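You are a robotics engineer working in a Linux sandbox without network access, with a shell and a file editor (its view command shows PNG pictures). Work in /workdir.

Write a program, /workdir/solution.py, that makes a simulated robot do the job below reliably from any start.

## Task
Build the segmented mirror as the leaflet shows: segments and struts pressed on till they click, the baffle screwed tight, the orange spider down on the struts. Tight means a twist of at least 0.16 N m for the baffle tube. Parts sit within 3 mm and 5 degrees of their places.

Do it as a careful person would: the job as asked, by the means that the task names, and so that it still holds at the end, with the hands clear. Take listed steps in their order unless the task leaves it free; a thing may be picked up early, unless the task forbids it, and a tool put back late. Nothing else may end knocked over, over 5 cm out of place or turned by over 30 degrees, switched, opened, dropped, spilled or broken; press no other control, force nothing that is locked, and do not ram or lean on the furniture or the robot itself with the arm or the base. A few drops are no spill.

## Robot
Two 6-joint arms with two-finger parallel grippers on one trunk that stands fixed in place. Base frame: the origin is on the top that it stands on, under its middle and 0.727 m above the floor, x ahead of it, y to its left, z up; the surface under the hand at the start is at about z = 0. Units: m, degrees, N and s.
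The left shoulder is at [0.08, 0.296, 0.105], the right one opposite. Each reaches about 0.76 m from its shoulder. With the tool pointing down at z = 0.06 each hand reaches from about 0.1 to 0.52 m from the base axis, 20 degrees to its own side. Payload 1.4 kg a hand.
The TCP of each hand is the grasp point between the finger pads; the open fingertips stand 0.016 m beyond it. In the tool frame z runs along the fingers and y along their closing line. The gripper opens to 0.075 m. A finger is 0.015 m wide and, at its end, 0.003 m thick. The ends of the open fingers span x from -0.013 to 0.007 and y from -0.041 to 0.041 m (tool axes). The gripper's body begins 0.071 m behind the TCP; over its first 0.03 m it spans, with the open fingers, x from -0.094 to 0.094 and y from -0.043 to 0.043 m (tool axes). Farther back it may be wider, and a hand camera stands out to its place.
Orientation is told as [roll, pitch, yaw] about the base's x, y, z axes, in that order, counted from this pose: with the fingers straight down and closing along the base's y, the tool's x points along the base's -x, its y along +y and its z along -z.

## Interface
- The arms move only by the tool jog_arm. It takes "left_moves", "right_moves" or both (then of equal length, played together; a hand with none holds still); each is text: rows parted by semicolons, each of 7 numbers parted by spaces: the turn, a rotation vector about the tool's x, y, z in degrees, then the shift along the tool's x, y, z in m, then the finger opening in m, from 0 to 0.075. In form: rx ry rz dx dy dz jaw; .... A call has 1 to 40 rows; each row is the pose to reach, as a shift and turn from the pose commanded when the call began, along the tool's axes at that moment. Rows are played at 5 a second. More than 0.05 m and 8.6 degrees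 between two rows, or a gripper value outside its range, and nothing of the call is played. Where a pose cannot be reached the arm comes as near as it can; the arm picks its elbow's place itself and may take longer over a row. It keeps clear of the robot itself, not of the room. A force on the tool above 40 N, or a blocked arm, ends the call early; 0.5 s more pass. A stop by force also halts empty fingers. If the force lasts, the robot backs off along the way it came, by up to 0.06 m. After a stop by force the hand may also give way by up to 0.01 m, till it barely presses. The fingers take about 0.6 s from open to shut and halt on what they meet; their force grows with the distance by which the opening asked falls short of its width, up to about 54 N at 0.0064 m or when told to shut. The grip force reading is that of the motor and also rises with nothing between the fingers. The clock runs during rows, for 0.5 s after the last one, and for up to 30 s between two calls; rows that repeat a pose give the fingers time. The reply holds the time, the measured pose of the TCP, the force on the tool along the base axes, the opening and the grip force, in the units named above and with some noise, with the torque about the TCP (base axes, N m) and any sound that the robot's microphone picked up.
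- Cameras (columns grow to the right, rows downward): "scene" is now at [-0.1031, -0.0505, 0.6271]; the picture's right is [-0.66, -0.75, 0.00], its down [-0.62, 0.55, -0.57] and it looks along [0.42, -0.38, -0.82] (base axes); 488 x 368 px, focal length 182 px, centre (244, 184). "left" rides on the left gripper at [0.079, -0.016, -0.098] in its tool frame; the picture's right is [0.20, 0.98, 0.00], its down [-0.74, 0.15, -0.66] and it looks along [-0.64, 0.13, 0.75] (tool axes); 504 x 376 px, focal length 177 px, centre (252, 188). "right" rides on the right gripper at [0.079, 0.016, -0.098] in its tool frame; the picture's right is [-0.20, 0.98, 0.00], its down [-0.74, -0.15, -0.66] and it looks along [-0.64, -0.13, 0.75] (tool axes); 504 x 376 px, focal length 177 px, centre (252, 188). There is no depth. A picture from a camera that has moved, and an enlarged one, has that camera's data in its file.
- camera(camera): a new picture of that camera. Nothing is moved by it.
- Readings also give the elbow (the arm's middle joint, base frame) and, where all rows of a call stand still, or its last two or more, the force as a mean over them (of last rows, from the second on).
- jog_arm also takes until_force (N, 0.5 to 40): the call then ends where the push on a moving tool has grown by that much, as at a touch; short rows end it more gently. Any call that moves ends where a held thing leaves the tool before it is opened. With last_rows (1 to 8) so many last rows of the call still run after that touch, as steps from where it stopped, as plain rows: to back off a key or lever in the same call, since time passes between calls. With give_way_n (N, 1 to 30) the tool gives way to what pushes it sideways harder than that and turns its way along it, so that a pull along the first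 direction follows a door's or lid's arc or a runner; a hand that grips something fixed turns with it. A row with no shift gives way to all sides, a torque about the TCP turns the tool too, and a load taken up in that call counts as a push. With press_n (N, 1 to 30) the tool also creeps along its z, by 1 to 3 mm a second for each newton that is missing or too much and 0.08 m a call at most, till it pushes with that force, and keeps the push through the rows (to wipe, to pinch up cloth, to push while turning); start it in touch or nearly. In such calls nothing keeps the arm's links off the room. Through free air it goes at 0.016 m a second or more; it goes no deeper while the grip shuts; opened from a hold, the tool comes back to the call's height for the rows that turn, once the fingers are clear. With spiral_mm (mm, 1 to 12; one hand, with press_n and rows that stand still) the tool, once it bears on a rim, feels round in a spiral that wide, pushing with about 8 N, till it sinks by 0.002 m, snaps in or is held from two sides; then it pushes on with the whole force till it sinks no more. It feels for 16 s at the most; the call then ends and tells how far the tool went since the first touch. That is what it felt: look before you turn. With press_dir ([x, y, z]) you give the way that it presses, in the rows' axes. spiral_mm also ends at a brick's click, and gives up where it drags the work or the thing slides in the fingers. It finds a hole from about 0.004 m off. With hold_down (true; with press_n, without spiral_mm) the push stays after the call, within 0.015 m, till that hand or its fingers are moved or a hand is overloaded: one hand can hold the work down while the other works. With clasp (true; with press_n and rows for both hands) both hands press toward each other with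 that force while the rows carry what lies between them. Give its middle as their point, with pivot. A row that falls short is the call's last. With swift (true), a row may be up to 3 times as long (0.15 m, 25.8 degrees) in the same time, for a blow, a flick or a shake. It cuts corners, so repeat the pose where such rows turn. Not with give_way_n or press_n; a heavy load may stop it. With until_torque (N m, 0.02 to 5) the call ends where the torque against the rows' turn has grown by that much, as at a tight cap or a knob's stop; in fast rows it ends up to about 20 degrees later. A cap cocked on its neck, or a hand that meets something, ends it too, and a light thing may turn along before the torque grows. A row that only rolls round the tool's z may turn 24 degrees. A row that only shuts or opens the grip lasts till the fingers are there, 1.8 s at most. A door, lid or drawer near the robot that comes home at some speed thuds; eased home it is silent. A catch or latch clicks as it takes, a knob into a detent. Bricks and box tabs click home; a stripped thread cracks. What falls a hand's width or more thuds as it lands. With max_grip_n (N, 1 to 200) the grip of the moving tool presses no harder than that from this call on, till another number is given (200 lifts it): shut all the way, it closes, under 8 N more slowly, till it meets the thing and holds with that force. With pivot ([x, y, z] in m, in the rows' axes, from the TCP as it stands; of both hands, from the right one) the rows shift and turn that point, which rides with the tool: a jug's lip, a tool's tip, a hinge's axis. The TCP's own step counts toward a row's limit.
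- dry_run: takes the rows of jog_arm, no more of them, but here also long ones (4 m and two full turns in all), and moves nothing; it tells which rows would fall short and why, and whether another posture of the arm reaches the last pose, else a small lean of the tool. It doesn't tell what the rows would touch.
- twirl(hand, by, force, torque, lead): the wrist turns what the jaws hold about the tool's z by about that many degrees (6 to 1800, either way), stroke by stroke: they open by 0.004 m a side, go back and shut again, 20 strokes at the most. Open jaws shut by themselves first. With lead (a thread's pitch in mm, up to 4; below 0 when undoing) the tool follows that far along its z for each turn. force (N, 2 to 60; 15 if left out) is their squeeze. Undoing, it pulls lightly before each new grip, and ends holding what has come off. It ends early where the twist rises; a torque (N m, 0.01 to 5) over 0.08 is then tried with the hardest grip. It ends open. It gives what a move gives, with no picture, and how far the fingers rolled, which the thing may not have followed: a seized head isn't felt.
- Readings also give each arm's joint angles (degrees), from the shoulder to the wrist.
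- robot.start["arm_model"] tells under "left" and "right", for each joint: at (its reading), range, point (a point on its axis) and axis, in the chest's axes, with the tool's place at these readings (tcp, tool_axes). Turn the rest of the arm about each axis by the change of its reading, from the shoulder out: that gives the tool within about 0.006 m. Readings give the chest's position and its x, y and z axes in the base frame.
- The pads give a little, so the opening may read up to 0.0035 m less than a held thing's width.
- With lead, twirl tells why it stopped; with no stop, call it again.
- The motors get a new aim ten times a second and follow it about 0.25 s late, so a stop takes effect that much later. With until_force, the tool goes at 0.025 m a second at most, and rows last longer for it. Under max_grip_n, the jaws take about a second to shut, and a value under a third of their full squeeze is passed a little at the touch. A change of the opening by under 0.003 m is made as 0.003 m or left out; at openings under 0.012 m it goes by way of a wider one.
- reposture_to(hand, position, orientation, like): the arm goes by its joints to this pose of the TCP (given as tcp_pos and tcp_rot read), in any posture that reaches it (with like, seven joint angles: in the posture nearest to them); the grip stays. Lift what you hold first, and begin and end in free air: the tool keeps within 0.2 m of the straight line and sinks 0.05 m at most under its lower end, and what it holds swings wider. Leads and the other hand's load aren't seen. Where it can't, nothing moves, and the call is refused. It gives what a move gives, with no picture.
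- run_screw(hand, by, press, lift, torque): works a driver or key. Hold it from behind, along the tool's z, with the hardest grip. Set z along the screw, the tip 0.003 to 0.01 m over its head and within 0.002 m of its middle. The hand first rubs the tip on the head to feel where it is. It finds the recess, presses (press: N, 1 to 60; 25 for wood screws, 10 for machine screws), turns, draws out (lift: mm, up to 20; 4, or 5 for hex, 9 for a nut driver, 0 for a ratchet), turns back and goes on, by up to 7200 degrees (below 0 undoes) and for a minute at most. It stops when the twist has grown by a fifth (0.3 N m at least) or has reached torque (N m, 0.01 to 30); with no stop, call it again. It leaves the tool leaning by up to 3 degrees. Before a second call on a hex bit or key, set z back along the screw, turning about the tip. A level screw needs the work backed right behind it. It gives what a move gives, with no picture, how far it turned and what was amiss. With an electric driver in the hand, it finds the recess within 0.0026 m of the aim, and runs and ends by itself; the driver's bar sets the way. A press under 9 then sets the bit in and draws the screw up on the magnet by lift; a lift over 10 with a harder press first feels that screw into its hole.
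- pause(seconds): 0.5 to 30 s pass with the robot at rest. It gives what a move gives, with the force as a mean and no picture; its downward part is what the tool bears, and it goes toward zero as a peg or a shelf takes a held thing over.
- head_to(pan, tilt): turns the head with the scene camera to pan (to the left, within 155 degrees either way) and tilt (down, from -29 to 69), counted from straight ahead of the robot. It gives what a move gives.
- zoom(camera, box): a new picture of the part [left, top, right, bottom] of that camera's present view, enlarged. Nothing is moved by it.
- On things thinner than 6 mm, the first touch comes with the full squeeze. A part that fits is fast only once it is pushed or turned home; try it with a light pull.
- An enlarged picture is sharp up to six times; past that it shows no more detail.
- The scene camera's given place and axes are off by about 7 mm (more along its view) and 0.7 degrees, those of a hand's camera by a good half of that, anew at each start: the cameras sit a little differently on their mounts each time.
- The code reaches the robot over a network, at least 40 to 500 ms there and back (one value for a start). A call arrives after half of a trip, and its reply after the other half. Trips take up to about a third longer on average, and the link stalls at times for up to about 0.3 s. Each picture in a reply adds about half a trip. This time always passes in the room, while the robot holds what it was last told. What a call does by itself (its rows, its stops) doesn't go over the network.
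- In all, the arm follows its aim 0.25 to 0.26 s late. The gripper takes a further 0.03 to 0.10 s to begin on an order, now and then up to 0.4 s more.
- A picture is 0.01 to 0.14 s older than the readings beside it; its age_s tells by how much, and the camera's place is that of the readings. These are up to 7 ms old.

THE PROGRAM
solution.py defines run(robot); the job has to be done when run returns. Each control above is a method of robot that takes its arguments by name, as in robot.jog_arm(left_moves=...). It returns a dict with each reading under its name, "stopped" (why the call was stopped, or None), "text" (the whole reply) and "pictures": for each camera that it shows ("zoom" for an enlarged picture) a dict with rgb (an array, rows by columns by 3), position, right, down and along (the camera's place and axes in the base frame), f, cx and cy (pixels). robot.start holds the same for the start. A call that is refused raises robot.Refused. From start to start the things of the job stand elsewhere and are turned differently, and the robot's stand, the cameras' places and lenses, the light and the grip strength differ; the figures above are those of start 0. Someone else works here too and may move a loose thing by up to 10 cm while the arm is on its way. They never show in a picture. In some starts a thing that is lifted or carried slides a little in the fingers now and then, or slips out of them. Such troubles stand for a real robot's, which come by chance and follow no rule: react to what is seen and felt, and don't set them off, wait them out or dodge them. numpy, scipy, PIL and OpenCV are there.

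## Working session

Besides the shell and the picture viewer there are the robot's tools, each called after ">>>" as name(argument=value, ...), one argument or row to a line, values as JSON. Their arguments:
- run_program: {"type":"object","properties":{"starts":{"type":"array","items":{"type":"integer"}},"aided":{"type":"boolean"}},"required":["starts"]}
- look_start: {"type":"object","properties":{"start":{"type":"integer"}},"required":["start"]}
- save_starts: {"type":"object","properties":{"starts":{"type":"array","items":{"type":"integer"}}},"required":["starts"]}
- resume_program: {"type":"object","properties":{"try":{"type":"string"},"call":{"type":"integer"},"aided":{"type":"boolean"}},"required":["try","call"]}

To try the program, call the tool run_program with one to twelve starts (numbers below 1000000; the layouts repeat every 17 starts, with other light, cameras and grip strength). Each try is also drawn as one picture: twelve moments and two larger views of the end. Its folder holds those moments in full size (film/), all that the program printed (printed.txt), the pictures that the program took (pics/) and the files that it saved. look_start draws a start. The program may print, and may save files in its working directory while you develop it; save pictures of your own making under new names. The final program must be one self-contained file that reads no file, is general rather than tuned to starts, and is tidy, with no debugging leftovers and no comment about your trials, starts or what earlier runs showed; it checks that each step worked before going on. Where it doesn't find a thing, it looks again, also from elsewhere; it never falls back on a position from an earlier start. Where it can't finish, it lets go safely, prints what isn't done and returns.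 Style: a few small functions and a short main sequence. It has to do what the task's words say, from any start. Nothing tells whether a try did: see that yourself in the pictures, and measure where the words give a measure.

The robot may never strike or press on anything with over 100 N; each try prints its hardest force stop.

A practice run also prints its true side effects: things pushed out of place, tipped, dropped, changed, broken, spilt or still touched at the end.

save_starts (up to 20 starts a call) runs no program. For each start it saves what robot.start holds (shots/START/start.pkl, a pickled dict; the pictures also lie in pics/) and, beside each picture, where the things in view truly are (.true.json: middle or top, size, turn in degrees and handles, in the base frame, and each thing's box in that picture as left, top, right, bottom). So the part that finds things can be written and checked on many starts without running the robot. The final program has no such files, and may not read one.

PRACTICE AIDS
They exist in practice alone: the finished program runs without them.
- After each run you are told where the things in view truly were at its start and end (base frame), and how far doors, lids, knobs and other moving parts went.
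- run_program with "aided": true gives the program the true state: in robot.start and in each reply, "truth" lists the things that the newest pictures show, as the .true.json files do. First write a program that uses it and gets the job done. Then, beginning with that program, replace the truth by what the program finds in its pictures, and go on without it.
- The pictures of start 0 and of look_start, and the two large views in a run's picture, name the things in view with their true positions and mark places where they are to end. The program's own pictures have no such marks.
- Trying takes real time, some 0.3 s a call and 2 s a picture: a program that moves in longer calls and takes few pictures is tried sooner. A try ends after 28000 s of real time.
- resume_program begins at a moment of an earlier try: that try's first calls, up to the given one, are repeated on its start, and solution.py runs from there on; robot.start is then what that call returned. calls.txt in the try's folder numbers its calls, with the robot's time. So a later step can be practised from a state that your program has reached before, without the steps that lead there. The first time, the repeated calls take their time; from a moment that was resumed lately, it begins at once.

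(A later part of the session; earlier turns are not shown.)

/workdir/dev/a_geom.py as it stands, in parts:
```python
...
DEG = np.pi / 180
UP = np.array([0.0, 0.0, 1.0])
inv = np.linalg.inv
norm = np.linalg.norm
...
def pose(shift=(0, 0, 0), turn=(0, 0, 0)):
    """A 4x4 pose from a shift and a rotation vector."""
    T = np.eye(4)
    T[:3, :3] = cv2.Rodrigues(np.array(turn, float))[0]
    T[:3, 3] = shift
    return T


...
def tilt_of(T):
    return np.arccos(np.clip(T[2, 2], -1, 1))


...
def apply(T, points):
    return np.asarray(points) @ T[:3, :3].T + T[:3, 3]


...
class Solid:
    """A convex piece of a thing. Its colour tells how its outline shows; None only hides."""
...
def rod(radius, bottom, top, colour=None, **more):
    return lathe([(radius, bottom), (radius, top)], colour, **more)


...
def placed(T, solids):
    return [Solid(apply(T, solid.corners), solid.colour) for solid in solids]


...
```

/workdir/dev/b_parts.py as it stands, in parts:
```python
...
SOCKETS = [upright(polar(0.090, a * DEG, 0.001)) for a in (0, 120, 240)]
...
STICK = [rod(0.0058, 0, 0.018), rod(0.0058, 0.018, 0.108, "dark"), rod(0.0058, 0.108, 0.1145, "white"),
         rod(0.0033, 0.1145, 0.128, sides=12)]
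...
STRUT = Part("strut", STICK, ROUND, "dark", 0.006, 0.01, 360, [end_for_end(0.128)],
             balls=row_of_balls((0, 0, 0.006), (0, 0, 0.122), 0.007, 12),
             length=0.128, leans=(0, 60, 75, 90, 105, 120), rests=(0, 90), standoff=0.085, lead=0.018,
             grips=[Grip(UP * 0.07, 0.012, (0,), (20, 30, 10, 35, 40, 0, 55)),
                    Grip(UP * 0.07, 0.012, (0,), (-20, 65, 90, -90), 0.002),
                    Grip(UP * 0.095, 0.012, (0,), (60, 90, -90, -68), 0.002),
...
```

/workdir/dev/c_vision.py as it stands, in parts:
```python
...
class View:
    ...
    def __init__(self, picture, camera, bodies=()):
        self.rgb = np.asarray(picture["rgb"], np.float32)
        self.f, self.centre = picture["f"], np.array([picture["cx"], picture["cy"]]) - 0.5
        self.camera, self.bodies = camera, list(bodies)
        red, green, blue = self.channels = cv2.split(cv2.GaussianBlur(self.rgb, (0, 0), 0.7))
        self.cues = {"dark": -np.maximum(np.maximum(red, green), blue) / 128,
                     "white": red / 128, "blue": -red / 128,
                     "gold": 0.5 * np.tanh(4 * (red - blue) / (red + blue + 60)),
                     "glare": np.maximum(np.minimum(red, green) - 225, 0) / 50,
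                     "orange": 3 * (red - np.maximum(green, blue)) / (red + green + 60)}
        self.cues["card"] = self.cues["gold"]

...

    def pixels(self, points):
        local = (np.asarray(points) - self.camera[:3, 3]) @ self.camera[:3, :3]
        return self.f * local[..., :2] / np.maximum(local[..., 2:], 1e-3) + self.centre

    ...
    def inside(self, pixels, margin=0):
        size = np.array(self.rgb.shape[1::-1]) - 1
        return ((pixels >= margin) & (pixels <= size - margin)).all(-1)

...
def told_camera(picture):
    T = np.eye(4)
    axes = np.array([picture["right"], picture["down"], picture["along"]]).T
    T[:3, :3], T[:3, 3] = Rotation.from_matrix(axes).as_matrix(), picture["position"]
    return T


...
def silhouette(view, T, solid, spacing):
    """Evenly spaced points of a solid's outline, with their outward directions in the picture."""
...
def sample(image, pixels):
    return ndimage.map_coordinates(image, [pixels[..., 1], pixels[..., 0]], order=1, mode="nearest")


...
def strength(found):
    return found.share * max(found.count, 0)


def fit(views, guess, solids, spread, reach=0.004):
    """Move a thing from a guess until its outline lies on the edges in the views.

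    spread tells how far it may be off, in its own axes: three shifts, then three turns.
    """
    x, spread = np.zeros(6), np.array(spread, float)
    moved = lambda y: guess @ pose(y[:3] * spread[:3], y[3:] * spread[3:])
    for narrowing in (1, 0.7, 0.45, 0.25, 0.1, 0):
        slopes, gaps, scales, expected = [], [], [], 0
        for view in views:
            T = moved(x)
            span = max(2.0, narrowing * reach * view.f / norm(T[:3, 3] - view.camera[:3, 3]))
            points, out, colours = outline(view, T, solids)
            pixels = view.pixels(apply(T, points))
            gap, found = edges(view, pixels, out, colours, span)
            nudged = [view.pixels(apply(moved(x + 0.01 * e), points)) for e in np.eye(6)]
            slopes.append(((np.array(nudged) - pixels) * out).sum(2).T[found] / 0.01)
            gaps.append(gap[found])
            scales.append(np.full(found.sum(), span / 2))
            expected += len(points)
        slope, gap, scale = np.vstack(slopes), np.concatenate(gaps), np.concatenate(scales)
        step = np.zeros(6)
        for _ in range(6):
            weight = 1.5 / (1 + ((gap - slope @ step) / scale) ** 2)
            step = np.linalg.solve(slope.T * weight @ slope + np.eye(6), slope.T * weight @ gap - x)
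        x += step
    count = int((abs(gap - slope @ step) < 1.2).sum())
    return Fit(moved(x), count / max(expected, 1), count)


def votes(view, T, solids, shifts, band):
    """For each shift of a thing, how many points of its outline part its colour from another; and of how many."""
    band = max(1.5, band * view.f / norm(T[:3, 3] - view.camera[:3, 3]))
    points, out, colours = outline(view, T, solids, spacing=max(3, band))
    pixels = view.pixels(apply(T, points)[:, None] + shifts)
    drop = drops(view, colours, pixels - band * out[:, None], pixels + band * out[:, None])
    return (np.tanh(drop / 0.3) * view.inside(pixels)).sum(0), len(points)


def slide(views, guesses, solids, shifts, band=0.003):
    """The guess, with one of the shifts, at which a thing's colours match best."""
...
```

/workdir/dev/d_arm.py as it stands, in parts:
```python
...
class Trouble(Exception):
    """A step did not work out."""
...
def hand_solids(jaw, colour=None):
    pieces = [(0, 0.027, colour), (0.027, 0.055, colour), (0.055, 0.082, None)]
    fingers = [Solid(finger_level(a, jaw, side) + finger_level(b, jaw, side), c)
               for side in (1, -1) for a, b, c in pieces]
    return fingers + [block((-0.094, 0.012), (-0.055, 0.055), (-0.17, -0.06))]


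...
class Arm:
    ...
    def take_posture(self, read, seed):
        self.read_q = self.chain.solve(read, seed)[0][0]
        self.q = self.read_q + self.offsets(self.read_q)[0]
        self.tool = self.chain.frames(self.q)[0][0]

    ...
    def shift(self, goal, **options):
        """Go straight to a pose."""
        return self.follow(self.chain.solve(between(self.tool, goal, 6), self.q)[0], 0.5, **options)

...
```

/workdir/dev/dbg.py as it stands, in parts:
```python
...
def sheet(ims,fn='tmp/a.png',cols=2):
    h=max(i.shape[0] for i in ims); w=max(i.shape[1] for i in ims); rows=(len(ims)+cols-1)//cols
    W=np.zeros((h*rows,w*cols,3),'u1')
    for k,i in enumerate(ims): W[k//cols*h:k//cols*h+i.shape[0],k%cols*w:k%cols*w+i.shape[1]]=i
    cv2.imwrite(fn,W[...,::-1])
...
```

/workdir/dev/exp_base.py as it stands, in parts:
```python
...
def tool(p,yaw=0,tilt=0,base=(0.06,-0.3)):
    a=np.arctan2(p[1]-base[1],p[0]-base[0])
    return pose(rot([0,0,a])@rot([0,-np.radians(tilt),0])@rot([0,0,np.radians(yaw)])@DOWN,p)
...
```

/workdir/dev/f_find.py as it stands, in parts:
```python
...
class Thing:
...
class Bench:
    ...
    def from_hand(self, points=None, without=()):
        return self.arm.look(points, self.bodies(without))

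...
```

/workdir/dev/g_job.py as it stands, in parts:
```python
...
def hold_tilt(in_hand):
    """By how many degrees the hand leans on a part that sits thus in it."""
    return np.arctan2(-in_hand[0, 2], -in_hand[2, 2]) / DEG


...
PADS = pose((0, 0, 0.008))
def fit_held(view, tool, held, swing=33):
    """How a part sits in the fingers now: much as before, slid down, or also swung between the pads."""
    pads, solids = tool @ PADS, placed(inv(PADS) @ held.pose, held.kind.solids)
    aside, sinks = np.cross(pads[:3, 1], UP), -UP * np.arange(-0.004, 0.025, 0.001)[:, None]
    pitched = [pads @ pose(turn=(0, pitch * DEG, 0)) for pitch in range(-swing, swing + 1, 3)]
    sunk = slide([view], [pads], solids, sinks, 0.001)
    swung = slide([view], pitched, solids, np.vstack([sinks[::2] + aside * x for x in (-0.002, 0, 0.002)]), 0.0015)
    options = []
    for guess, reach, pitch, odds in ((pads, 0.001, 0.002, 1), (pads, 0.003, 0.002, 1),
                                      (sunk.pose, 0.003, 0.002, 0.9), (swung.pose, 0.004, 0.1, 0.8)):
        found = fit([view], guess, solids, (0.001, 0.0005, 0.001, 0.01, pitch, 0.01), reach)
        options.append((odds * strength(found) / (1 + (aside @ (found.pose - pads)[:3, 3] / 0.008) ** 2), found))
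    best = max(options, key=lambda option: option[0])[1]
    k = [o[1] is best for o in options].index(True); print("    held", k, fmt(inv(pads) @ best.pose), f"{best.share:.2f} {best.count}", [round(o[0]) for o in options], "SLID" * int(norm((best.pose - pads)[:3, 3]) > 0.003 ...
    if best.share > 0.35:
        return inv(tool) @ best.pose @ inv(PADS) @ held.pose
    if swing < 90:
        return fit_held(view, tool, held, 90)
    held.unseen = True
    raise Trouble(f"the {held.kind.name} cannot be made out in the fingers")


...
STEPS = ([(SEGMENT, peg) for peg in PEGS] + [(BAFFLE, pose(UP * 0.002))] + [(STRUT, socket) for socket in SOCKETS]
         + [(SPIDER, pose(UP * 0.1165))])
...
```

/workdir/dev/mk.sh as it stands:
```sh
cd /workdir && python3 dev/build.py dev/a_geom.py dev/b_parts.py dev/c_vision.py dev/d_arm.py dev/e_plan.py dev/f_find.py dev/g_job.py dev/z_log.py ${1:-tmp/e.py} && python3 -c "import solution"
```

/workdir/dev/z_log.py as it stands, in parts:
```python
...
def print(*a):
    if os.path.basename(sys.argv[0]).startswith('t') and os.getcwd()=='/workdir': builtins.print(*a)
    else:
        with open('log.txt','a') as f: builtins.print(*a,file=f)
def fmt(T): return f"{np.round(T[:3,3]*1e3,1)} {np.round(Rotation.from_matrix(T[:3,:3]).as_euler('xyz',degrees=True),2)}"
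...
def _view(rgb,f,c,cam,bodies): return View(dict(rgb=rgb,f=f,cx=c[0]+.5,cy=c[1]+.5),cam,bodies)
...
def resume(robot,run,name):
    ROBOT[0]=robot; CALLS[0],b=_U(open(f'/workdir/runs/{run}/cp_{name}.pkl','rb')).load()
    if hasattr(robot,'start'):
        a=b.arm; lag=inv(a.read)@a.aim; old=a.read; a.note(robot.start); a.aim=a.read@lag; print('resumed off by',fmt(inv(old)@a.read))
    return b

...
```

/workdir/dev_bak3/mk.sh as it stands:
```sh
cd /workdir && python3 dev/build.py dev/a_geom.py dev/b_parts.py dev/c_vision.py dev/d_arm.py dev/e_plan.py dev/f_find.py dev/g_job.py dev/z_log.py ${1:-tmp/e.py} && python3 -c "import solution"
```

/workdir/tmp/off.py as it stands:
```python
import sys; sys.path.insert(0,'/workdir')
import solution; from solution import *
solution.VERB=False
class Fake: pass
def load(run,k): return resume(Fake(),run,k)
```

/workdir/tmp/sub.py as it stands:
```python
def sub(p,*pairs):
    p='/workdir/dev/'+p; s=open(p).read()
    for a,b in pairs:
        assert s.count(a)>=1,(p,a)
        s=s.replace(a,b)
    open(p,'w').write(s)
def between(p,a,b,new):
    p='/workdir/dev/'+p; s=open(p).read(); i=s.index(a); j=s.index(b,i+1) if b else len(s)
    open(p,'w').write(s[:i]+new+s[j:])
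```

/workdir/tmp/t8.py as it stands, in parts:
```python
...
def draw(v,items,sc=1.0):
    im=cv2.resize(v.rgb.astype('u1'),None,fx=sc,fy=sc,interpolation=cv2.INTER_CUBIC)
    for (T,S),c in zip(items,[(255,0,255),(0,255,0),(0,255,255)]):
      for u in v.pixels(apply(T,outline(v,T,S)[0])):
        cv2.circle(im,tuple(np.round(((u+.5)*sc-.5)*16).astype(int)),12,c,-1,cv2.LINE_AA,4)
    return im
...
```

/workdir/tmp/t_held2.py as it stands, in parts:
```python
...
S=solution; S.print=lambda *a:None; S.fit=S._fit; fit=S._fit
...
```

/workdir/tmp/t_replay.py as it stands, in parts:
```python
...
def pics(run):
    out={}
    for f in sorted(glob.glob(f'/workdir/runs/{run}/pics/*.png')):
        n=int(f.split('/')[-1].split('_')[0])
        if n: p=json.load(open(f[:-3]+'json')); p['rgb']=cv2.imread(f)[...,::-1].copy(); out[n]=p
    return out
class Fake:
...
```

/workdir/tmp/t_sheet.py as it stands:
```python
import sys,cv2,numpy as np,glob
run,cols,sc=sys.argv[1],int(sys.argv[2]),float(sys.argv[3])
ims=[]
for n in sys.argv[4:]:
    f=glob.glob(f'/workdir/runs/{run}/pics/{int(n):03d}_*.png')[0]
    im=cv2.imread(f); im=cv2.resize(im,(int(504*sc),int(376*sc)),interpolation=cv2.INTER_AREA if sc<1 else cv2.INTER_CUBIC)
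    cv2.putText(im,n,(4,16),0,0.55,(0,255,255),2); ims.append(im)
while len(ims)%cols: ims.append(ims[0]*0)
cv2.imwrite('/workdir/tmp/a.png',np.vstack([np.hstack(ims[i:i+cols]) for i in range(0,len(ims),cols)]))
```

```bash
cd /workdir && cp -r dev dev_bak4 && cat > tmp/p_w.py <<'EOF'
from sub import sub
sub('c_vision.py',
("""        self.camera, self.bodies = camera, list(bodies)
""","""        self.camera, self.bodies, self.stress = camera, list(bodies), (1, 1)
"""),
("""    def pixels(self, points):""","""    def weights(self, out):
        \"\"\"How much outline points count: stress tells it for those that face along the rows and the columns.\"\"\"
        return out ** 2 @ self.stress

    def pixels(self, points):"""),
("slopes, gaps, scales, expected = [], [], [], 0","slopes, gaps, scales, weights, expected = [], [], [], [], 0"),
("""            expected += len(points)
""","""            weights.append(view.weights(out)[found])
            expected += view.weights(out).sum()
"""),
("slope, gap, scale = np.vstack(slopes), np.concatenate(gaps), np.concatenate(scales)","slope, gap, scale, worth = map(np.concatenate, (slopes, gaps, scales, weights))"),
("weight = 1.5 / (1 +","weight = 1.5 * worth / (1 +"),
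("count = int((abs(gap - slope @ step) < 1.2).sum())","count = worth @ (abs(gap - slope @ step) < 1.2)"),
("return (np.tanh(drop / 0.3) * view.inside(pixels)).sum(0), len(points)","return view.weights(out) @ (np.tanh(drop / 0.3) * view.inside(pixels)), view.weights(out).sum()"),
)
EOF
cd tmp && python3 p_w.py && cd .. && sh dev/mk.sh && cat > tmp/variants.py <<'EOF'
_drops=S.drops
def drops(view,colours,inner,outer):
    own=colours=='metal'; d=np.zeros(inner.shape[:-1])
    if (~own).any(): d[~own]=_drops(view,colours[~own],inner[~own],outer[~own])
    if own.any():
        a,b=(np.stack([sample(c,p[own]) for c in view.channels],-1) for p in (inner,outer))
        d[own]=norm(a-b,axis=-1)/(a+b+60).mean(-1)*MK[0]
    return d
MK=[1]; S.drops=drops
def make(side=1,foot=False,top=False,sink=1,odds=0.8,mk=1,step=3,band=0.0015,tube=0.0058,aside_s=0.008):
    def f(view,tool,held,swing=33):
        MK[0]=mk; view=copy.copy(view); view.stress=(side,1)
        sol=[rod(0.0058,0,0.018,'metal' if foot else None),rod(tube,0.018,0.108,'dark'),rod(0.0058,0.108,0.1145,'white' if top!=2 else 'metal'),rod(0.0033,0.1145,0.128,'metal' if top else None,sides=12)]
        pads, solids = tool @ PADS, placed(inv(PADS) @ held.pose, sol)
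        aside, sinks = np.cross(pads[:3, 1], UP), -UP * np.arange(-0.004, 0.025, 0.001)[:, None]
        pitched = [pads @ pose(turn=(0, pitch * DEG, 0)) for pitch in range(-swing, swing + 1, step)]
        sunk = slide([view], [pads], solids, sinks, 0.001)
        swung = slide([view], pitched, solids, np.vstack([sinks[::2] + aside * x for x in (-0.002, 0, 0.002)]), band)
        options = []
        for guess, reach, pitch, o in ((pads, 0.001, 0.002, 1), (pads, 0.003, 0.002, 1), (sunk.pose, 0.003, 0.002, 0.9), (swung.pose, 0.004, 0.1, odds)):
            found = fit([view], guess, solids, (0.001, 0.0005, 0.001, 0.01, pitch, 0.01), reach)
            m=(found.pose - pads)[:3, 3]
            options.append((o * strength(found) / (1 + (aside @ m / aside_s) ** 2+(m[2]/sink)**2), found))
        best = max(options, key=lambda option: option[0])[1]
        if best.share > 0.35: return inv(tool) @ best.pose @ inv(PADS) @ held.pose
        if swing < 90: return f(view, tool, held, 90)
        raise Trouble('x')
    return lambda:f
class V_(dict):
    def __missing__(self,k): return eval('make('+k.replace(';',',')+')')
VAR=V_(old=lambda:S.fit_held)
EOF
for v in "side=0.15" "side=0.15;foot=1" "side=0.15;foot=1;top=1" "side=0.15;foot=1;top=1;sink=0.02"; do python3 tmp/t_held2.py "still,$v,5" "sunk,$v,5" "swung,$v,5" "big,$v,5"; done | cut -c1-260
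```

```text
still,side=0.15,5 82 median 0.21 p90 0.49 >1.5: 0 >3: 0 >6: 0 [] 502: [0.8 0.5 0.5 0.4] 10
sunk,side=0.15,5 82 median 0.24 p90 0.57 >1.5: 0 >3: 0 >6: 0 [] 502: [1.2 0.5 0.5 0.6] 10
swung,side=0.15,5 82 median 0.40 p90 2.19 >1.5: 9 >3: 8 >6: 7 [(35, 24.0), (60, 6.6), (70, 6.3), (115, 24.3), (145, 7.0), (165, 6.1), (200, 8.8), (270, 5.0)] 502: [0.4 0.3 0.7 0.2] 10
big,side=0.15,5 82 median 0.31 p90 0.69 >1.5: 3 >3: 2 >6: 2 [(165, 16.0), (270, 9.7)] 502: [1.6 0.2 0.3 0.2] 10
still,side=0.15;foot=1,5 82 median 0.28 p90 0.50 >1.5: 0 >3: 0 >6: 0 [] 502: [0.6 0.8 0.4 0.3] 12
sunk,side=0.15;foot=1,5 82 median 0.27 p90 0.50 >1.5: 0 >3: 0 >6: 0 [] 502: [1.1 0.8 0.4 0.5] 12
swung,side=0.15;foot=1,5 82 median 0.43 p90 6.48 >1.5: 15 >3: 14 >6: 10 [(10, 2.7), (20, 6.5), (115, 4.5), (130, 7.7), (165, 6.1), (190, 10.2), (200, 8.4), (220, 9.4)] 502: [1.2 0.3 0.2 0.2] 12
big,side=0.15;foot=1,5 82 median 0.45 p90 1.12 >1.5: 8 >3: 7 >6: 5 [(165, 14.8), (200, 25.8), (260, 16.5), (270, 3.8), (320, 16.0), (335, 21.3), (355, 3.7)] 502: [0.9 0.9 0.9 0.2] 12
still,side=0.15;foot=1;top=1,5 82 median 0.37 p90 0.71 >1.5: 0 >3: 0 >6: 0 [] 502: [0.6 0.6 0.2 0.5] 13
sunk,side=0.15;foot=1;top=1,5 82 median 0.40 p90 1.25 >1.5: 3 >3: 0 >6: 0 [] 502: [1.1 0.5 0.3 0.6] 12
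swung,side=0.15;foot=1;top=1,5 82 median 0.75 p90 7.59 >1.5: 23 >3: 17 >6: 12 [(10, 2.6), (25, 5.8), (85, 11.8), (130, 7.6), (165, 5.9), (170, 11.7), (200, 18.7), (205, 6.0)] 502: [0.4 0.8 0.5 0.5] 13
big,side=0.15;foot=1;top=1,5 82 median 0.58 p90 1.74 >1.5: 13 >3: 5 >6: 3 [(115, 5.7), (165, 15.0), (260, 16.6), (320, 14.1), (355, 3.1)] 502: [0.7 0.1 0.3 0.3] 13
still,side=0.15;foot=1;top=1;sink=0.02,5 82 median 0.37 p90 0.71 >1.5: 0 >3: 0 >6: 0 [] 502: [0.6 0.6 0.2 0.5] 13
sunk,side=0.15;foot=1;top=1;sink=0.02,5 82 median 0.40 p90 1.25 >1.5: 3 >3: 0 >6: 0 [] 502: [1.1 0.5 0.3 0.6] 13
swung,side=0.15;foot=1;top=1;sink=0.02,5 82 median 0.76 p90 7.59 >1.5: 25 >3: 19 >6: 13 [(10, 2.6), (25, 5.6), (60, 6.5), (80, 4.9), (85, 11.8), (130, 7.6), (165, 5.9), (170, 11.7)] 502: [0.4 0.8 0.5 0.5] 13
big,side=0.15;foot=1;top=1;sink=0.02,5 82 median 0.58 p90 1.74 >1.5: 13 >3: 5 >6: 3 [(115, 5.7), (165, 15.0), (260, 16.6), (320, 14.1), (355, 3.1)] 502: [0.7 0.1 0.3 0.3] 13
```

```bash
cd /workdir && for v in "side=0.15;sink=0.02" "side=0.08;sink=0.02" "side=0.08;sink=0.02;odds=0.88" "side=0.15;sink=0.02;odds=0.88" "side=0.04;sink=0.02;odds=0.85"; do python3 tmp/t_held2.py "still,$v,2" "sunk,$v,4" "swung,$v,4" "big,$v,5"; done | cut -c1-260
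```

```text
still,side=0.15;sink=0.02,2 198 median 0.26 p90 0.54 >1.5: 0 >3: 0 >6: 0 [] 502: [0.8 0.5 0.5 0.4] 21
sunk,side=0.15;sink=0.02,4 101 median 0.31 p90 0.64 >1.5: 0 >3: 0 >6: 0 [] 502: [1.2 0.5 0.5 0.6] 11
swung,side=0.15;sink=0.02,4 101 median 0.41 p90 5.92 >1.5: 11 >3: 11 >6: 10 [(28, 8.0), (52, 13.2), (60, 6.6), (176, 8.6), (184, 5.9), (200, 8.8), (220, 9.4), (248, 7.0)] 502: [0.4 0.3 0.7 0.2] 11
big,side=0.15;sink=0.02,5 82 median 0.31 p90 0.69 >1.5: 3 >3: 2 >6: 2 [(165, 16.0), (270, 9.7)] 502: [1.6 0.2 0.3 0.2] 9
still,side=0.08;sink=0.02,2 198 median 0.27 p90 0.55 >1.5: 0 >3: 0 >6: 0 [] 502: [0.8 0.6 0.5 0.6] 22
sunk,side=0.08;sink=0.02,4 101 median 0.30 p90 0.64 >1.5: 0 >3: 0 >6: 0 [] 502: [1.2 0.6 0.7 0.7] 12
swung,side=0.08;sink=0.02,4 101 median 0.40 p90 0.93 >1.5: 9 >3: 9 >6: 7 [(28, 7.8), (48, 34.8), (52, 37.4), (60, 6.8), (64, 3.5), (176, 8.6), (184, 5.9), (200, 8.8)] 502: [0.4 0.3 0.8 0.2] 12
big,side=0.08;sink=0.02,5 82 median 0.33 p90 0.76 >1.5: 4 >3: 4 >6: 4 [(115, 23.9), (165, 16.2), (200, 26.1), (270, 9.8)] 502: [0.7 0.8 0.3 0.2] 9
still,side=0.08;sink=0.02;odds=0.88,2 198 median 0.27 p90 0.56 >1.5: 0 >3: 0 >6: 0 [] 502: [0.8 0.6 0.5 0.6] 23
sunk,side=0.08;sink=0.02;odds=0.88,4 101 median 0.31 p90 0.68 >1.5: 0 >3: 0 >6: 0 [] 502: [1.2 0.6 0.7 0.7] 12
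swung,side=0.08;sink=0.02;odds=0.88,4 101 median 0.40 p90 0.93 >1.5: 9 >3: 9 >6: 9 [(28, 7.8), (48, 34.8), (52, 37.4), (60, 6.8), (64, 41.0), (176, 8.6), (184, 8.7), (200, 8.8)] 502: [0.4 0.3 0.8 0.2] 12
big,side=0.08;sink=0.02;odds=0.88,5 82 median 0.31 p90 0.70 >1.5: 3 >3: 3 >6: 3 [(115, 23.9), (165, 16.2), (270, 9.8)] 502: [0.7 0.8 0.3 0.2] 9
still,side=0.15;sink=0.02;odds=0.88,2 198 median 0.26 p90 0.54 >1.5: 0 >3: 0 >6: 0 [] 502: [0.8 0.5 0.5 0.4] 22
sunk,side=0.15;sink=0.02;odds=0.88,4 101 median 0.32 p90 0.64 >1.5: 0 >3: 0 >6: 0 [] 502: [1.2 0.5 0.5 0.6] 12
swung,side=0.15;sink=0.02;odds=0.88,4 101 median 0.40 p90 0.92 >1.5: 8 >3: 8 >6: 8 [(28, 8.0), (52, 13.2), (60, 6.6), (176, 8.6), (184, 8.6), (200, 8.8), (292, 7.7), (312, 16.5)] 502: [0.4 0.3 0.7 0.2] 12
big,side=0.15;sink=0.02;odds=0.88,5 82 median 0.31 p90 0.69 >1.5: 3 >3: 2 >6: 2 [(165, 15.1), (270, 9.7)] 502: [1.6 0.2 0.3 0.2] 9
still,side=0.04;sink=0.02;odds=0.85,2 198 median 0.27 p90 0.56 >1.5: 0 >3: 0 >6: 0 [] 502: [0.8 0.6 0.6 0.6] 21
sunk,side=0.04;sink=0.02;odds=0.85,4 101 median 0.30 p90 0.65 >1.5: 0 >3: 0 >6: 0 [] 502: [1.2 0.6 0.7 0.7] 11
swung,side=0.04;sink=0.02;odds=0.85,4 101 median 0.43 p90 6.80 >1.5: 11 >3: 11 >6: 11 [(28, 7.8), (48, 35.1), (52, 37.4), (60, 6.8), (64, 40.6), (176, 8.6), (184, 8.7), (292, 7.8)] 502: [0.4 0.3 0.8 7.1] 11
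big,side=0.04;sink=0.02;odds=0.85,5 82 median 0.38 p90 8.99 >1.5: 9 >3: 9 >6: 9 [(10, 16.4), (35, 23.8), (60, 36.3), (75, 24.6), (115, 24.0), (165, 16.7), (195, 21.6), (200, 26.2)] 502: [0.7 0.9 0.3 0.2] 9
```

```bash
cd /workdir && cat > tmp/t_held3.py <<'EOF'
from off import *
import builtins, time, multiprocessing as mp
S=solution; S.print=lambda *a:None; S.fit=S._fit; fit=S._fit
D=pickle.load(open('tmp/held.pkl','rb'))
def f(view,tool,held,side,sink,swing=33):
    view=copy.copy(view); view.stress=(side,1)
    pads, solids = tool @ PADS, placed(inv(PADS) @ held.pose, held.kind.solids)
    aside, sinks = np.cross(pads[:3, 1], UP), -UP * np.arange(-0.004, 0.025, 0.001)[:, None]
    pitched = [pads @ pose(turn=(0, pitch * DEG, 0)) for pitch in range(-swing, swing + 1, 3)]
    sunk = slide([view], [pads], solids, sinks, 0.001)
    swung = slide([view], pitched, solids, np.vstack([sinks[::2] + aside * x for x in (-0.002, 0, 0.002)]), 0.0015)
    options = []
    for guess, reach, pitch, o in ((pads, 0.001, 0.002, 1), (pads, 0.003, 0.002, 1), (sunk.pose, 0.003, 0.002, 0.9), (swung.pose, 0.004, 0.1, 0.8)):
        found = fit([view], guess, solids, (0.001, 0.0005, 0.001, 0.01, pitch, 0.01), reach)
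        m=(found.pose - pads)[:3, 3]
        options.append((o * strength(found) / (1 + (aside @ m / 0.008) ** 2+(m[2]/sink)**2), found))
    best = max(options, key=lambda option: option[0])[1]
    if best.share > 0.35: return inv(tool) @ best.pose @ inv(PADS) @ held.pose,best.share
    if swing < 90: return f(view, tool, held,side,sink, 90)
    return np.eye(4),0
SOL={}
def one(a):
    n,mode,side,sink=a; d=D[n]; part=STEPS[d['k']][0]; rng=np.random.default_rng(n)
    key=(d['run'],d['k'])
    if key not in SOL: SOL.clear(); SOL[key]=[(T,[Solid(c,k) for c,k in L]) for T,L in d['bodies']]
    V=S._view(cv2.imdecode(d['rgb'],1),d['f'],d['centre'],d['camera'],[(d['tool'],hand_solids(d['width']))]+SOL[key])
    P=pose(rng.normal(size=3)*(0.0005,0.0002,0.0005)); up=d['tool'][2,:3]
    if mode=='sunk': P=pose(up*rng.uniform(0.003,0.009))@P
    if mode=='swung': P=pose(up*rng.uniform(0,0.005))@PADS@pose(turn=(0,rng.choice([-1,1])*rng.uniform(3,12)*DEG,0))@inv(PADS)@P
    T,s=f(V,d['tool'],Thing(part,P@d['ref']),side,sink)
    e=(d['tool']@T)[:3,3]-(d['tool']@d['ref'])[:3,3]
    return norm(e[:2])*1e3,tilt_of(inv(T)@d['ref'])/DEG,s
if __name__=='__main__':
    for arg in sys.argv[1:]:
        mode,side,sink,kind,step=arg.split(','); idx=[n for n,d in enumerate(D) if STEPS[d['k']][0].name[:2]==kind][::int(step)]; t=time.time()
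        with mp.Pool(2) as p: e,a,s=np.array(p.map(one,[(n,mode,float(side),float(sink)) for n in idx],chunksize=4)).T
        builtins.print(arg,len(e),'median %.2f p90 %.2f >1: %d >2: %d | tilt>1.5: %d >3: %d | share min %.2f p10 %.2f'%(np.median(e),np.percentile(e,90),(e>1).sum(),(e>2).sum(),(a>1.5).sum(),(a>3).sum(),s.min(),np.percentile(s,10)),round(time.time()-t))
EOF
for k in mi,4 ba,1 sp,1; do for m in still sunk swung; do python3 tmp/t_held3.py $m,1,9,$k $m,0.15,0.02,$k; done; done
```

```text
still,1,9,mi,4 132 median 0.07 p90 0.19 >1: 0 >2: 0 | tilt>1.5: 0 >3: 0 | share min 0.77 p10 0.83 15
still,0.15,0.02,mi,4 132 median 0.09 p90 0.25 >1: 0 >2: 0 | tilt>1.5: 1 >3: 0 | share min 0.74 p10 0.82 15
sunk,1,9,mi,4 132 median 0.10 p90 0.31 >1: 0 >2: 0 | tilt>1.5: 0 >3: 0 | share min 0.77 p10 0.83 16
sunk,0.15,0.02,mi,4 132 median 0.13 p90 0.42 >1: 4 >2: 0 | tilt>1.5: 1 >3: 0 | share min 0.76 p10 0.83 15
swung,1,9,mi,4 132 median 0.18 p90 0.66 >1: 8 >2: 2 | tilt>1.5: 18 >3: 14 | share min 0.66 p10 0.82 16
swung,0.15,0.02,mi,4 132 median 0.23 p90 0.79 >1: 10 >2: 2 | tilt>1.5: 23 >3: 16 | share min 0.71 p10 0.81 15
still,1,9,ba,1 93 median 0.10 p90 0.39 >1: 7 >2: 0 | tilt>1.5: 0 >3: 0 | share min 0.59 p10 0.67 9
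still,0.15,0.02,ba,1 93 median 0.11 p90 0.50 >1: 8 >2: 0 | tilt>1.5: 0 >3: 0 | share min 0.67 p10 0.74 9
sunk,1,9,ba,1 93 median 0.12 p90 0.61 >1: 7 >2: 0 | tilt>1.5: 0 >3: 0 | share min 0.58 p10 0.66 9
sunk,0.15,0.02,ba,1 93 median 0.17 p90 0.84 >1: 7 >2: 1 | tilt>1.5: 0 >3: 0 | share min 0.61 p10 0.74 9
swung,1,9,ba,1 93 median 0.25 p90 0.94 >1: 9 >2: 2 | tilt>1.5: 21 >3: 9 | share min 0.53 p10 0.65 9
swung,0.15,0.02,ba,1 93 median 0.28 p90 0.93 >1: 8 >2: 4 | tilt>1.5: 34 >3: 12 | share min 0.52 p10 0.73 9
still,1,9,sp,1 67 median 0.08 p90 0.42 >1: 0 >2: 0 | tilt>1.5: 0 >3: 0 | share min 0.72 p10 0.77 18
still,0.15,0.02,sp,1 67 median 0.10 p90 0.32 >1: 1 >2: 0 | tilt>1.5: 0 >3: 0 | share min 0.73 p10 0.77 17
sunk,1,9,sp,1 67 median 0.10 p90 0.34 >1: 2 >2: 0 | tilt>1.5: 0 >3: 0 | share min 0.71 p10 0.76 17
sunk,0.15,0.02,sp,1 67 median 0.15 p90 0.29 >1: 2 >2: 0 | tilt>1.5: 0 >3: 0 | share min 0.70 p10 0.77 18
swung,1,9,sp,1 67 median 0.11 p90 0.46 >1: 2 >2: 1 | tilt>1.5: 0 >3: 0 | share min 0.67 p10 0.77 17
swung,0.15,0.02,sp,1 67 median 0.17 p90 0.44 >1: 3 >2: 1 | tilt>1.5: 0 >3: 0 | share min 0.71 p10 0.76 17
```

```bash
cd /workdir && grep -n "def fit_held" -A 22 dev/g_job.py | cut -c1-200 && cat > tmp/p_w2.py <<'EOF'
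from sub import sub
sub('g_job.py',
('''    """How a part sits in the fingers now: much as before, slid down, or also swung between the pads."""
''','''    """How a part sits in the fingers now: much as before, slid down, or also swung between the pads."""
    view = copy.copy(view)
    view.stress = (0.15 if held.kind is STRUT else 1, 1)    # only its ends tell a strut's swing from a slide
'''),
('''        options.append((odds * strength(found) / (1 + (aside @ (found.pose - pads)[:3, 3] / 0.008) ** 2), found))
''','''        shift = (found.pose - pads)[:3, 3]
        options.append((odds * strength(found) / (1 + (aside @ shift / 0.008) ** 2 + (shift[2] / 0.02) ** 2), found))
'''))
EOF
cd tmp && python3 p_w2.py && cd .. && sh dev/mk.sh && cat > tmp/t_502c.py <<'EOF'
import sys; sys.path.insert(0,'/workdir/tmp')
from t_replay import *
sys.path.insert(0,'/workdir/dev'); import dbg
b=resume(Fake(),'055_start502','x'); P=pics('055_start502'); arm=b.arm
b.built=b.built[:-4]
Q=[]; solution.photograph=lambda *a,**k:P[Q.pop(0)]
def go(n): arm.take_posture(told_camera(P[n])@inv(arm.told_mount),arm.read_q); Q.append(n)
def T(p,e): return pose(np.array(p)*1e-3,Rotation.from_euler('xyz',e,degrees=True).as_rotvec())
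b.held.pose=T([24.4,0.5,82.9],[-160.79,6.25,76.43])
ims=[]
for n in (524,547,552,555,560,594,598):
    go(n); v=b.from_hand(); b.held.pose=fit_held(v,arm.tool,b.held); print(n,fmt(b.held.pose),hold_tilt(b.held.pose),fmt(inv(b.plate@SOCKETS[2])@arm.tool@b.held.pose))
    u=v.pixels(apply(arm.tool@b.held.pose,UP*0.06)); x=int(u[0]*2.5)
    im=dbg.draw(v,[(arm.tool@b.held.pose,STICK)],2.5,all=True) if 0 else cv2.resize(v.rgb.astype('u1'),None,fx=2.5,fy=2.5)
    im=(255*(im/255)**0.6).astype('u1')
    for s in STICK:
        for p in v.pixels(apply(arm.tool@b.held.pose,silhouette(v,arm.tool@b.held.pose,s,4)[0])): cv2.circle(im,tuple(int(c) for c in (p+.5)*2.5),1,(255,0,0),-1)
    ims.append(im[:,max(x-110,0):x+110])
dbg.sheet(ims,'tmp/a.png',7)
EOF
python3 tmp/t_502c.py
```

```text
120:def fit_held(view, tool, held, swing=33):
121-    """How a part sits in the fingers now: much as before, slid down, or also swung between the pads."""
122-    pads, solids = tool @ PADS, placed(inv(PADS) @ held.pose, held.kind.solids)
123-    aside, sinks = np.cross(pads[:3, 1], UP), -UP * np.arange(-0.004, 0.025, 0.001)[:, None]
124-    pitched = [pads @ pose(turn=(0, pitch * DEG, 0)) for pitch in range(-swing, swing + 1, 3)]
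125-    sunk = slide([view], [pads], solids, sinks, 0.001)
126-    swung = slide([view], pitched, solids, np.vstack([sinks[::2] + aside * x for x in (-0.002, 0, 0.002)]), 0.0015)
127-    options = []
128-    for guess, reach, pitch, odds in ((pads, 0.001, 0.002, 1), (pads, 0.003, 0.002, 1),
129-                                      (sunk.pose, 0.003, 0.002, 0.9), (swung.pose, 0.004, 0.1, 0.8)):
130-        found = fit([view], guess, solids, (0.001, 0.0005, 0.001, 0.01, pitch, 0.01), reach)
131-        options.append((odds * strength(found) / (1 + (aside @ (found.pose - pads)[:3, 3] / 0.008) ** 2), found))
132-    best = max(options, key=lambda option: option[0])[1]
133-    k = [o[1] is best for o in options].index(True); print("    held", k, fmt(inv(pads) @ best.pose), f"{best.share:.2f} {best.count}", [round(o[0]) for o in options], "SLID" * int(norm((best.pose
134-    if best.share > 0.35:
135-        return inv(tool) @ best.pose @ inv(PADS) @ held.pose
136-    if swing < 90:
137-        return fit_held(view, tool, held, 90)
138-    held.unseen = True
139-    raise Trouble(f"the {held.kind.name} cannot be made out in the fingers")
140-
141-
142-def look_at_held(bench, *others):
    held 0 [ 0.4  0.  -0.5] [ 0.2   0.02 -0.08] 0.61 15.276292414705981 [9, 9, 8, 8] 
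524 [24.8  0.2 82.4] [-160.72    6.06   76.36] 20.14676075821503 [ 0.1  0.  23.2] [  0.17   0.49 134.9 ]
    held 3 [ 1.7  0.7 -5.2] [ 0.57 34.76 -0.37] 0.74 32.103972363603496 [0, 1, 2, 16] SLID
547 [64.5 -0.2 49.8] [-126.05   12.28   81.52] 54.9017416733311 [ 43.  -96.4  55.3] [ 42.36  -8.52 101.67]
    held 0 [-0.1  0.1 -0.2] [ 0.1  -0.   -0.13] 0.61 18.149203409589646 [11, 11, 10, 8] 
552 [64.4 -0.4 49.6] [-126.03   12.17   81.39] 54.89995691896861 [-1.4 -0.9 62.5] [ -1.14  -0.65 149.23]
    held 0 [-0.   0.   0.1] [-0.01 -0.    0.03] 0.70 20.86745250170246 [15, 15, 13, 12] 
555 [64.4 -0.3 49.7] [-126.03   12.19   81.42] 54.89963506399628 [ 0.1 -0.7 50.4] [ -1.58   0.95 150.16]
    held 1 [ 0. -0.  0.] [-0.05  0.    0.07] 0.58 16.389131887388434 [8, 9, 9, 6] 
560 [64.4 -0.3 49.8] [-126.04   12.23   81.49] 54.90001957394389 [-1.1 -1.5 40.2] [ -1.32   0.57 150.11]
    held 3 [0.9 0.2 3.1] [-0.1   9.23  0.23] 0.63 20.74675431406509 [5, 5, 10, 10] SLID
594 [71.2  0.3 42. ] [-116.67   13.53   83.82] 64.1270451617634 [-12.    1.   62.5] [  7.31  -2.51 105.1 ]
    held 1 [0.2 0.2 0.1] [ 0.03 -0.   -0.06] 0.63 20.918283957627196 [13, 13, 12, 9] 
598 [71.4  0.4 42.2] [-116.67   13.5    83.77] 64.12520978638202 [100.8 -93.3  32.1] [ -4.63   0.13 150.06]
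```

View /workdir/tmp/a.png

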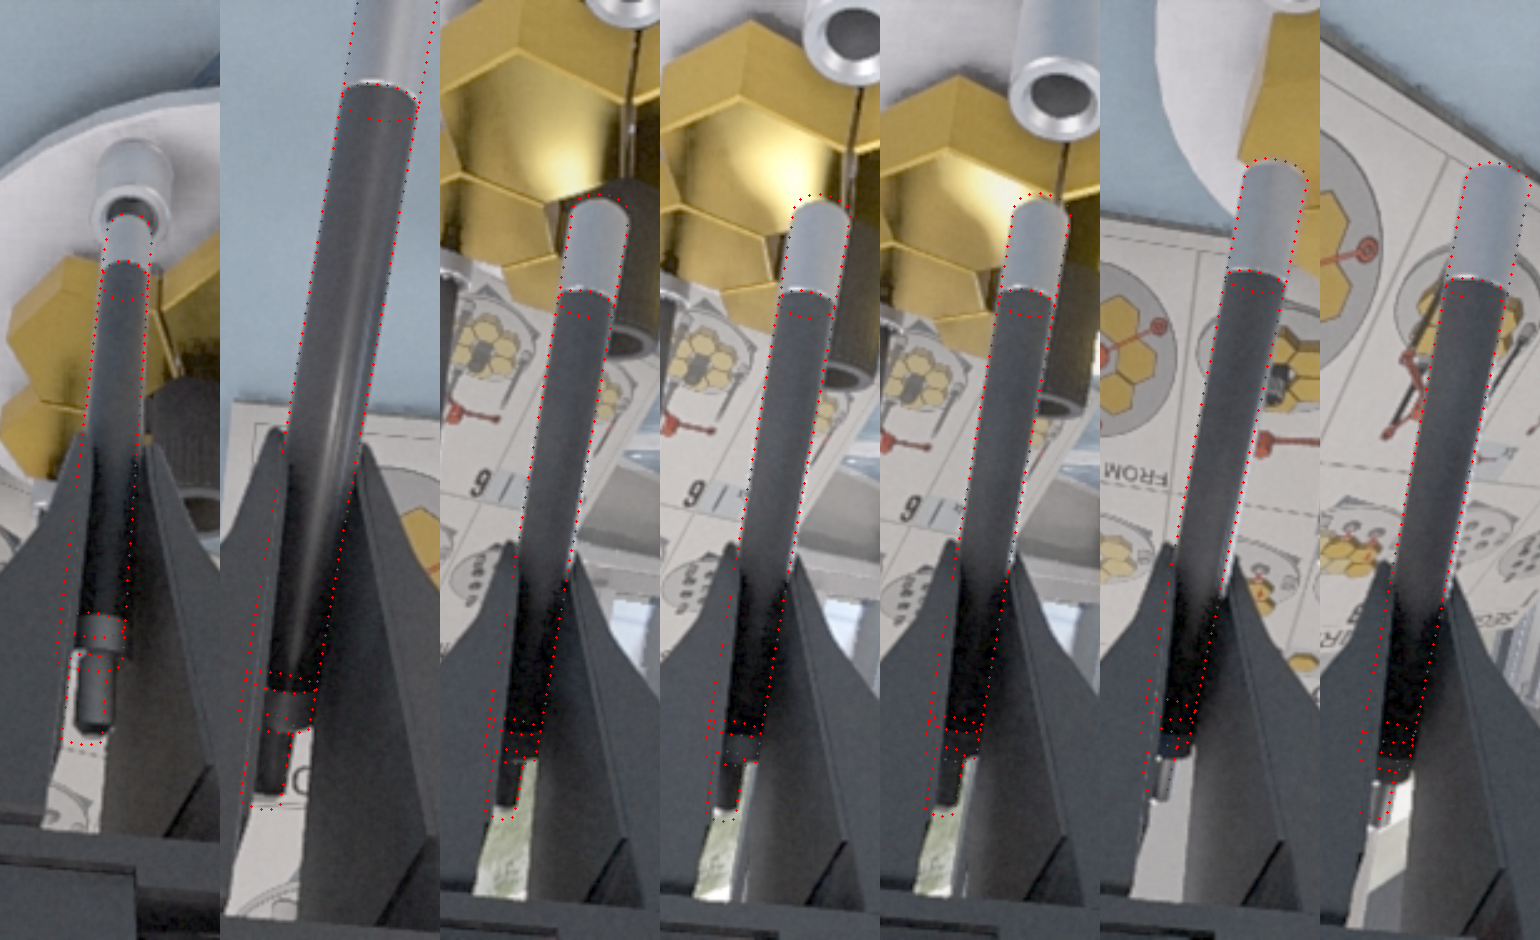

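```bash
cd /workdir && python3 tmp/t_sheet.py 055_start502 6 0.55 619 624 629 633 636 639 646 648 666 670 673 677 682 686 691 694 699 702 708 710 729 734 737 742 747 752 757 762 764 789 794 797 802 804 809 813
```

```text
(no output)
```

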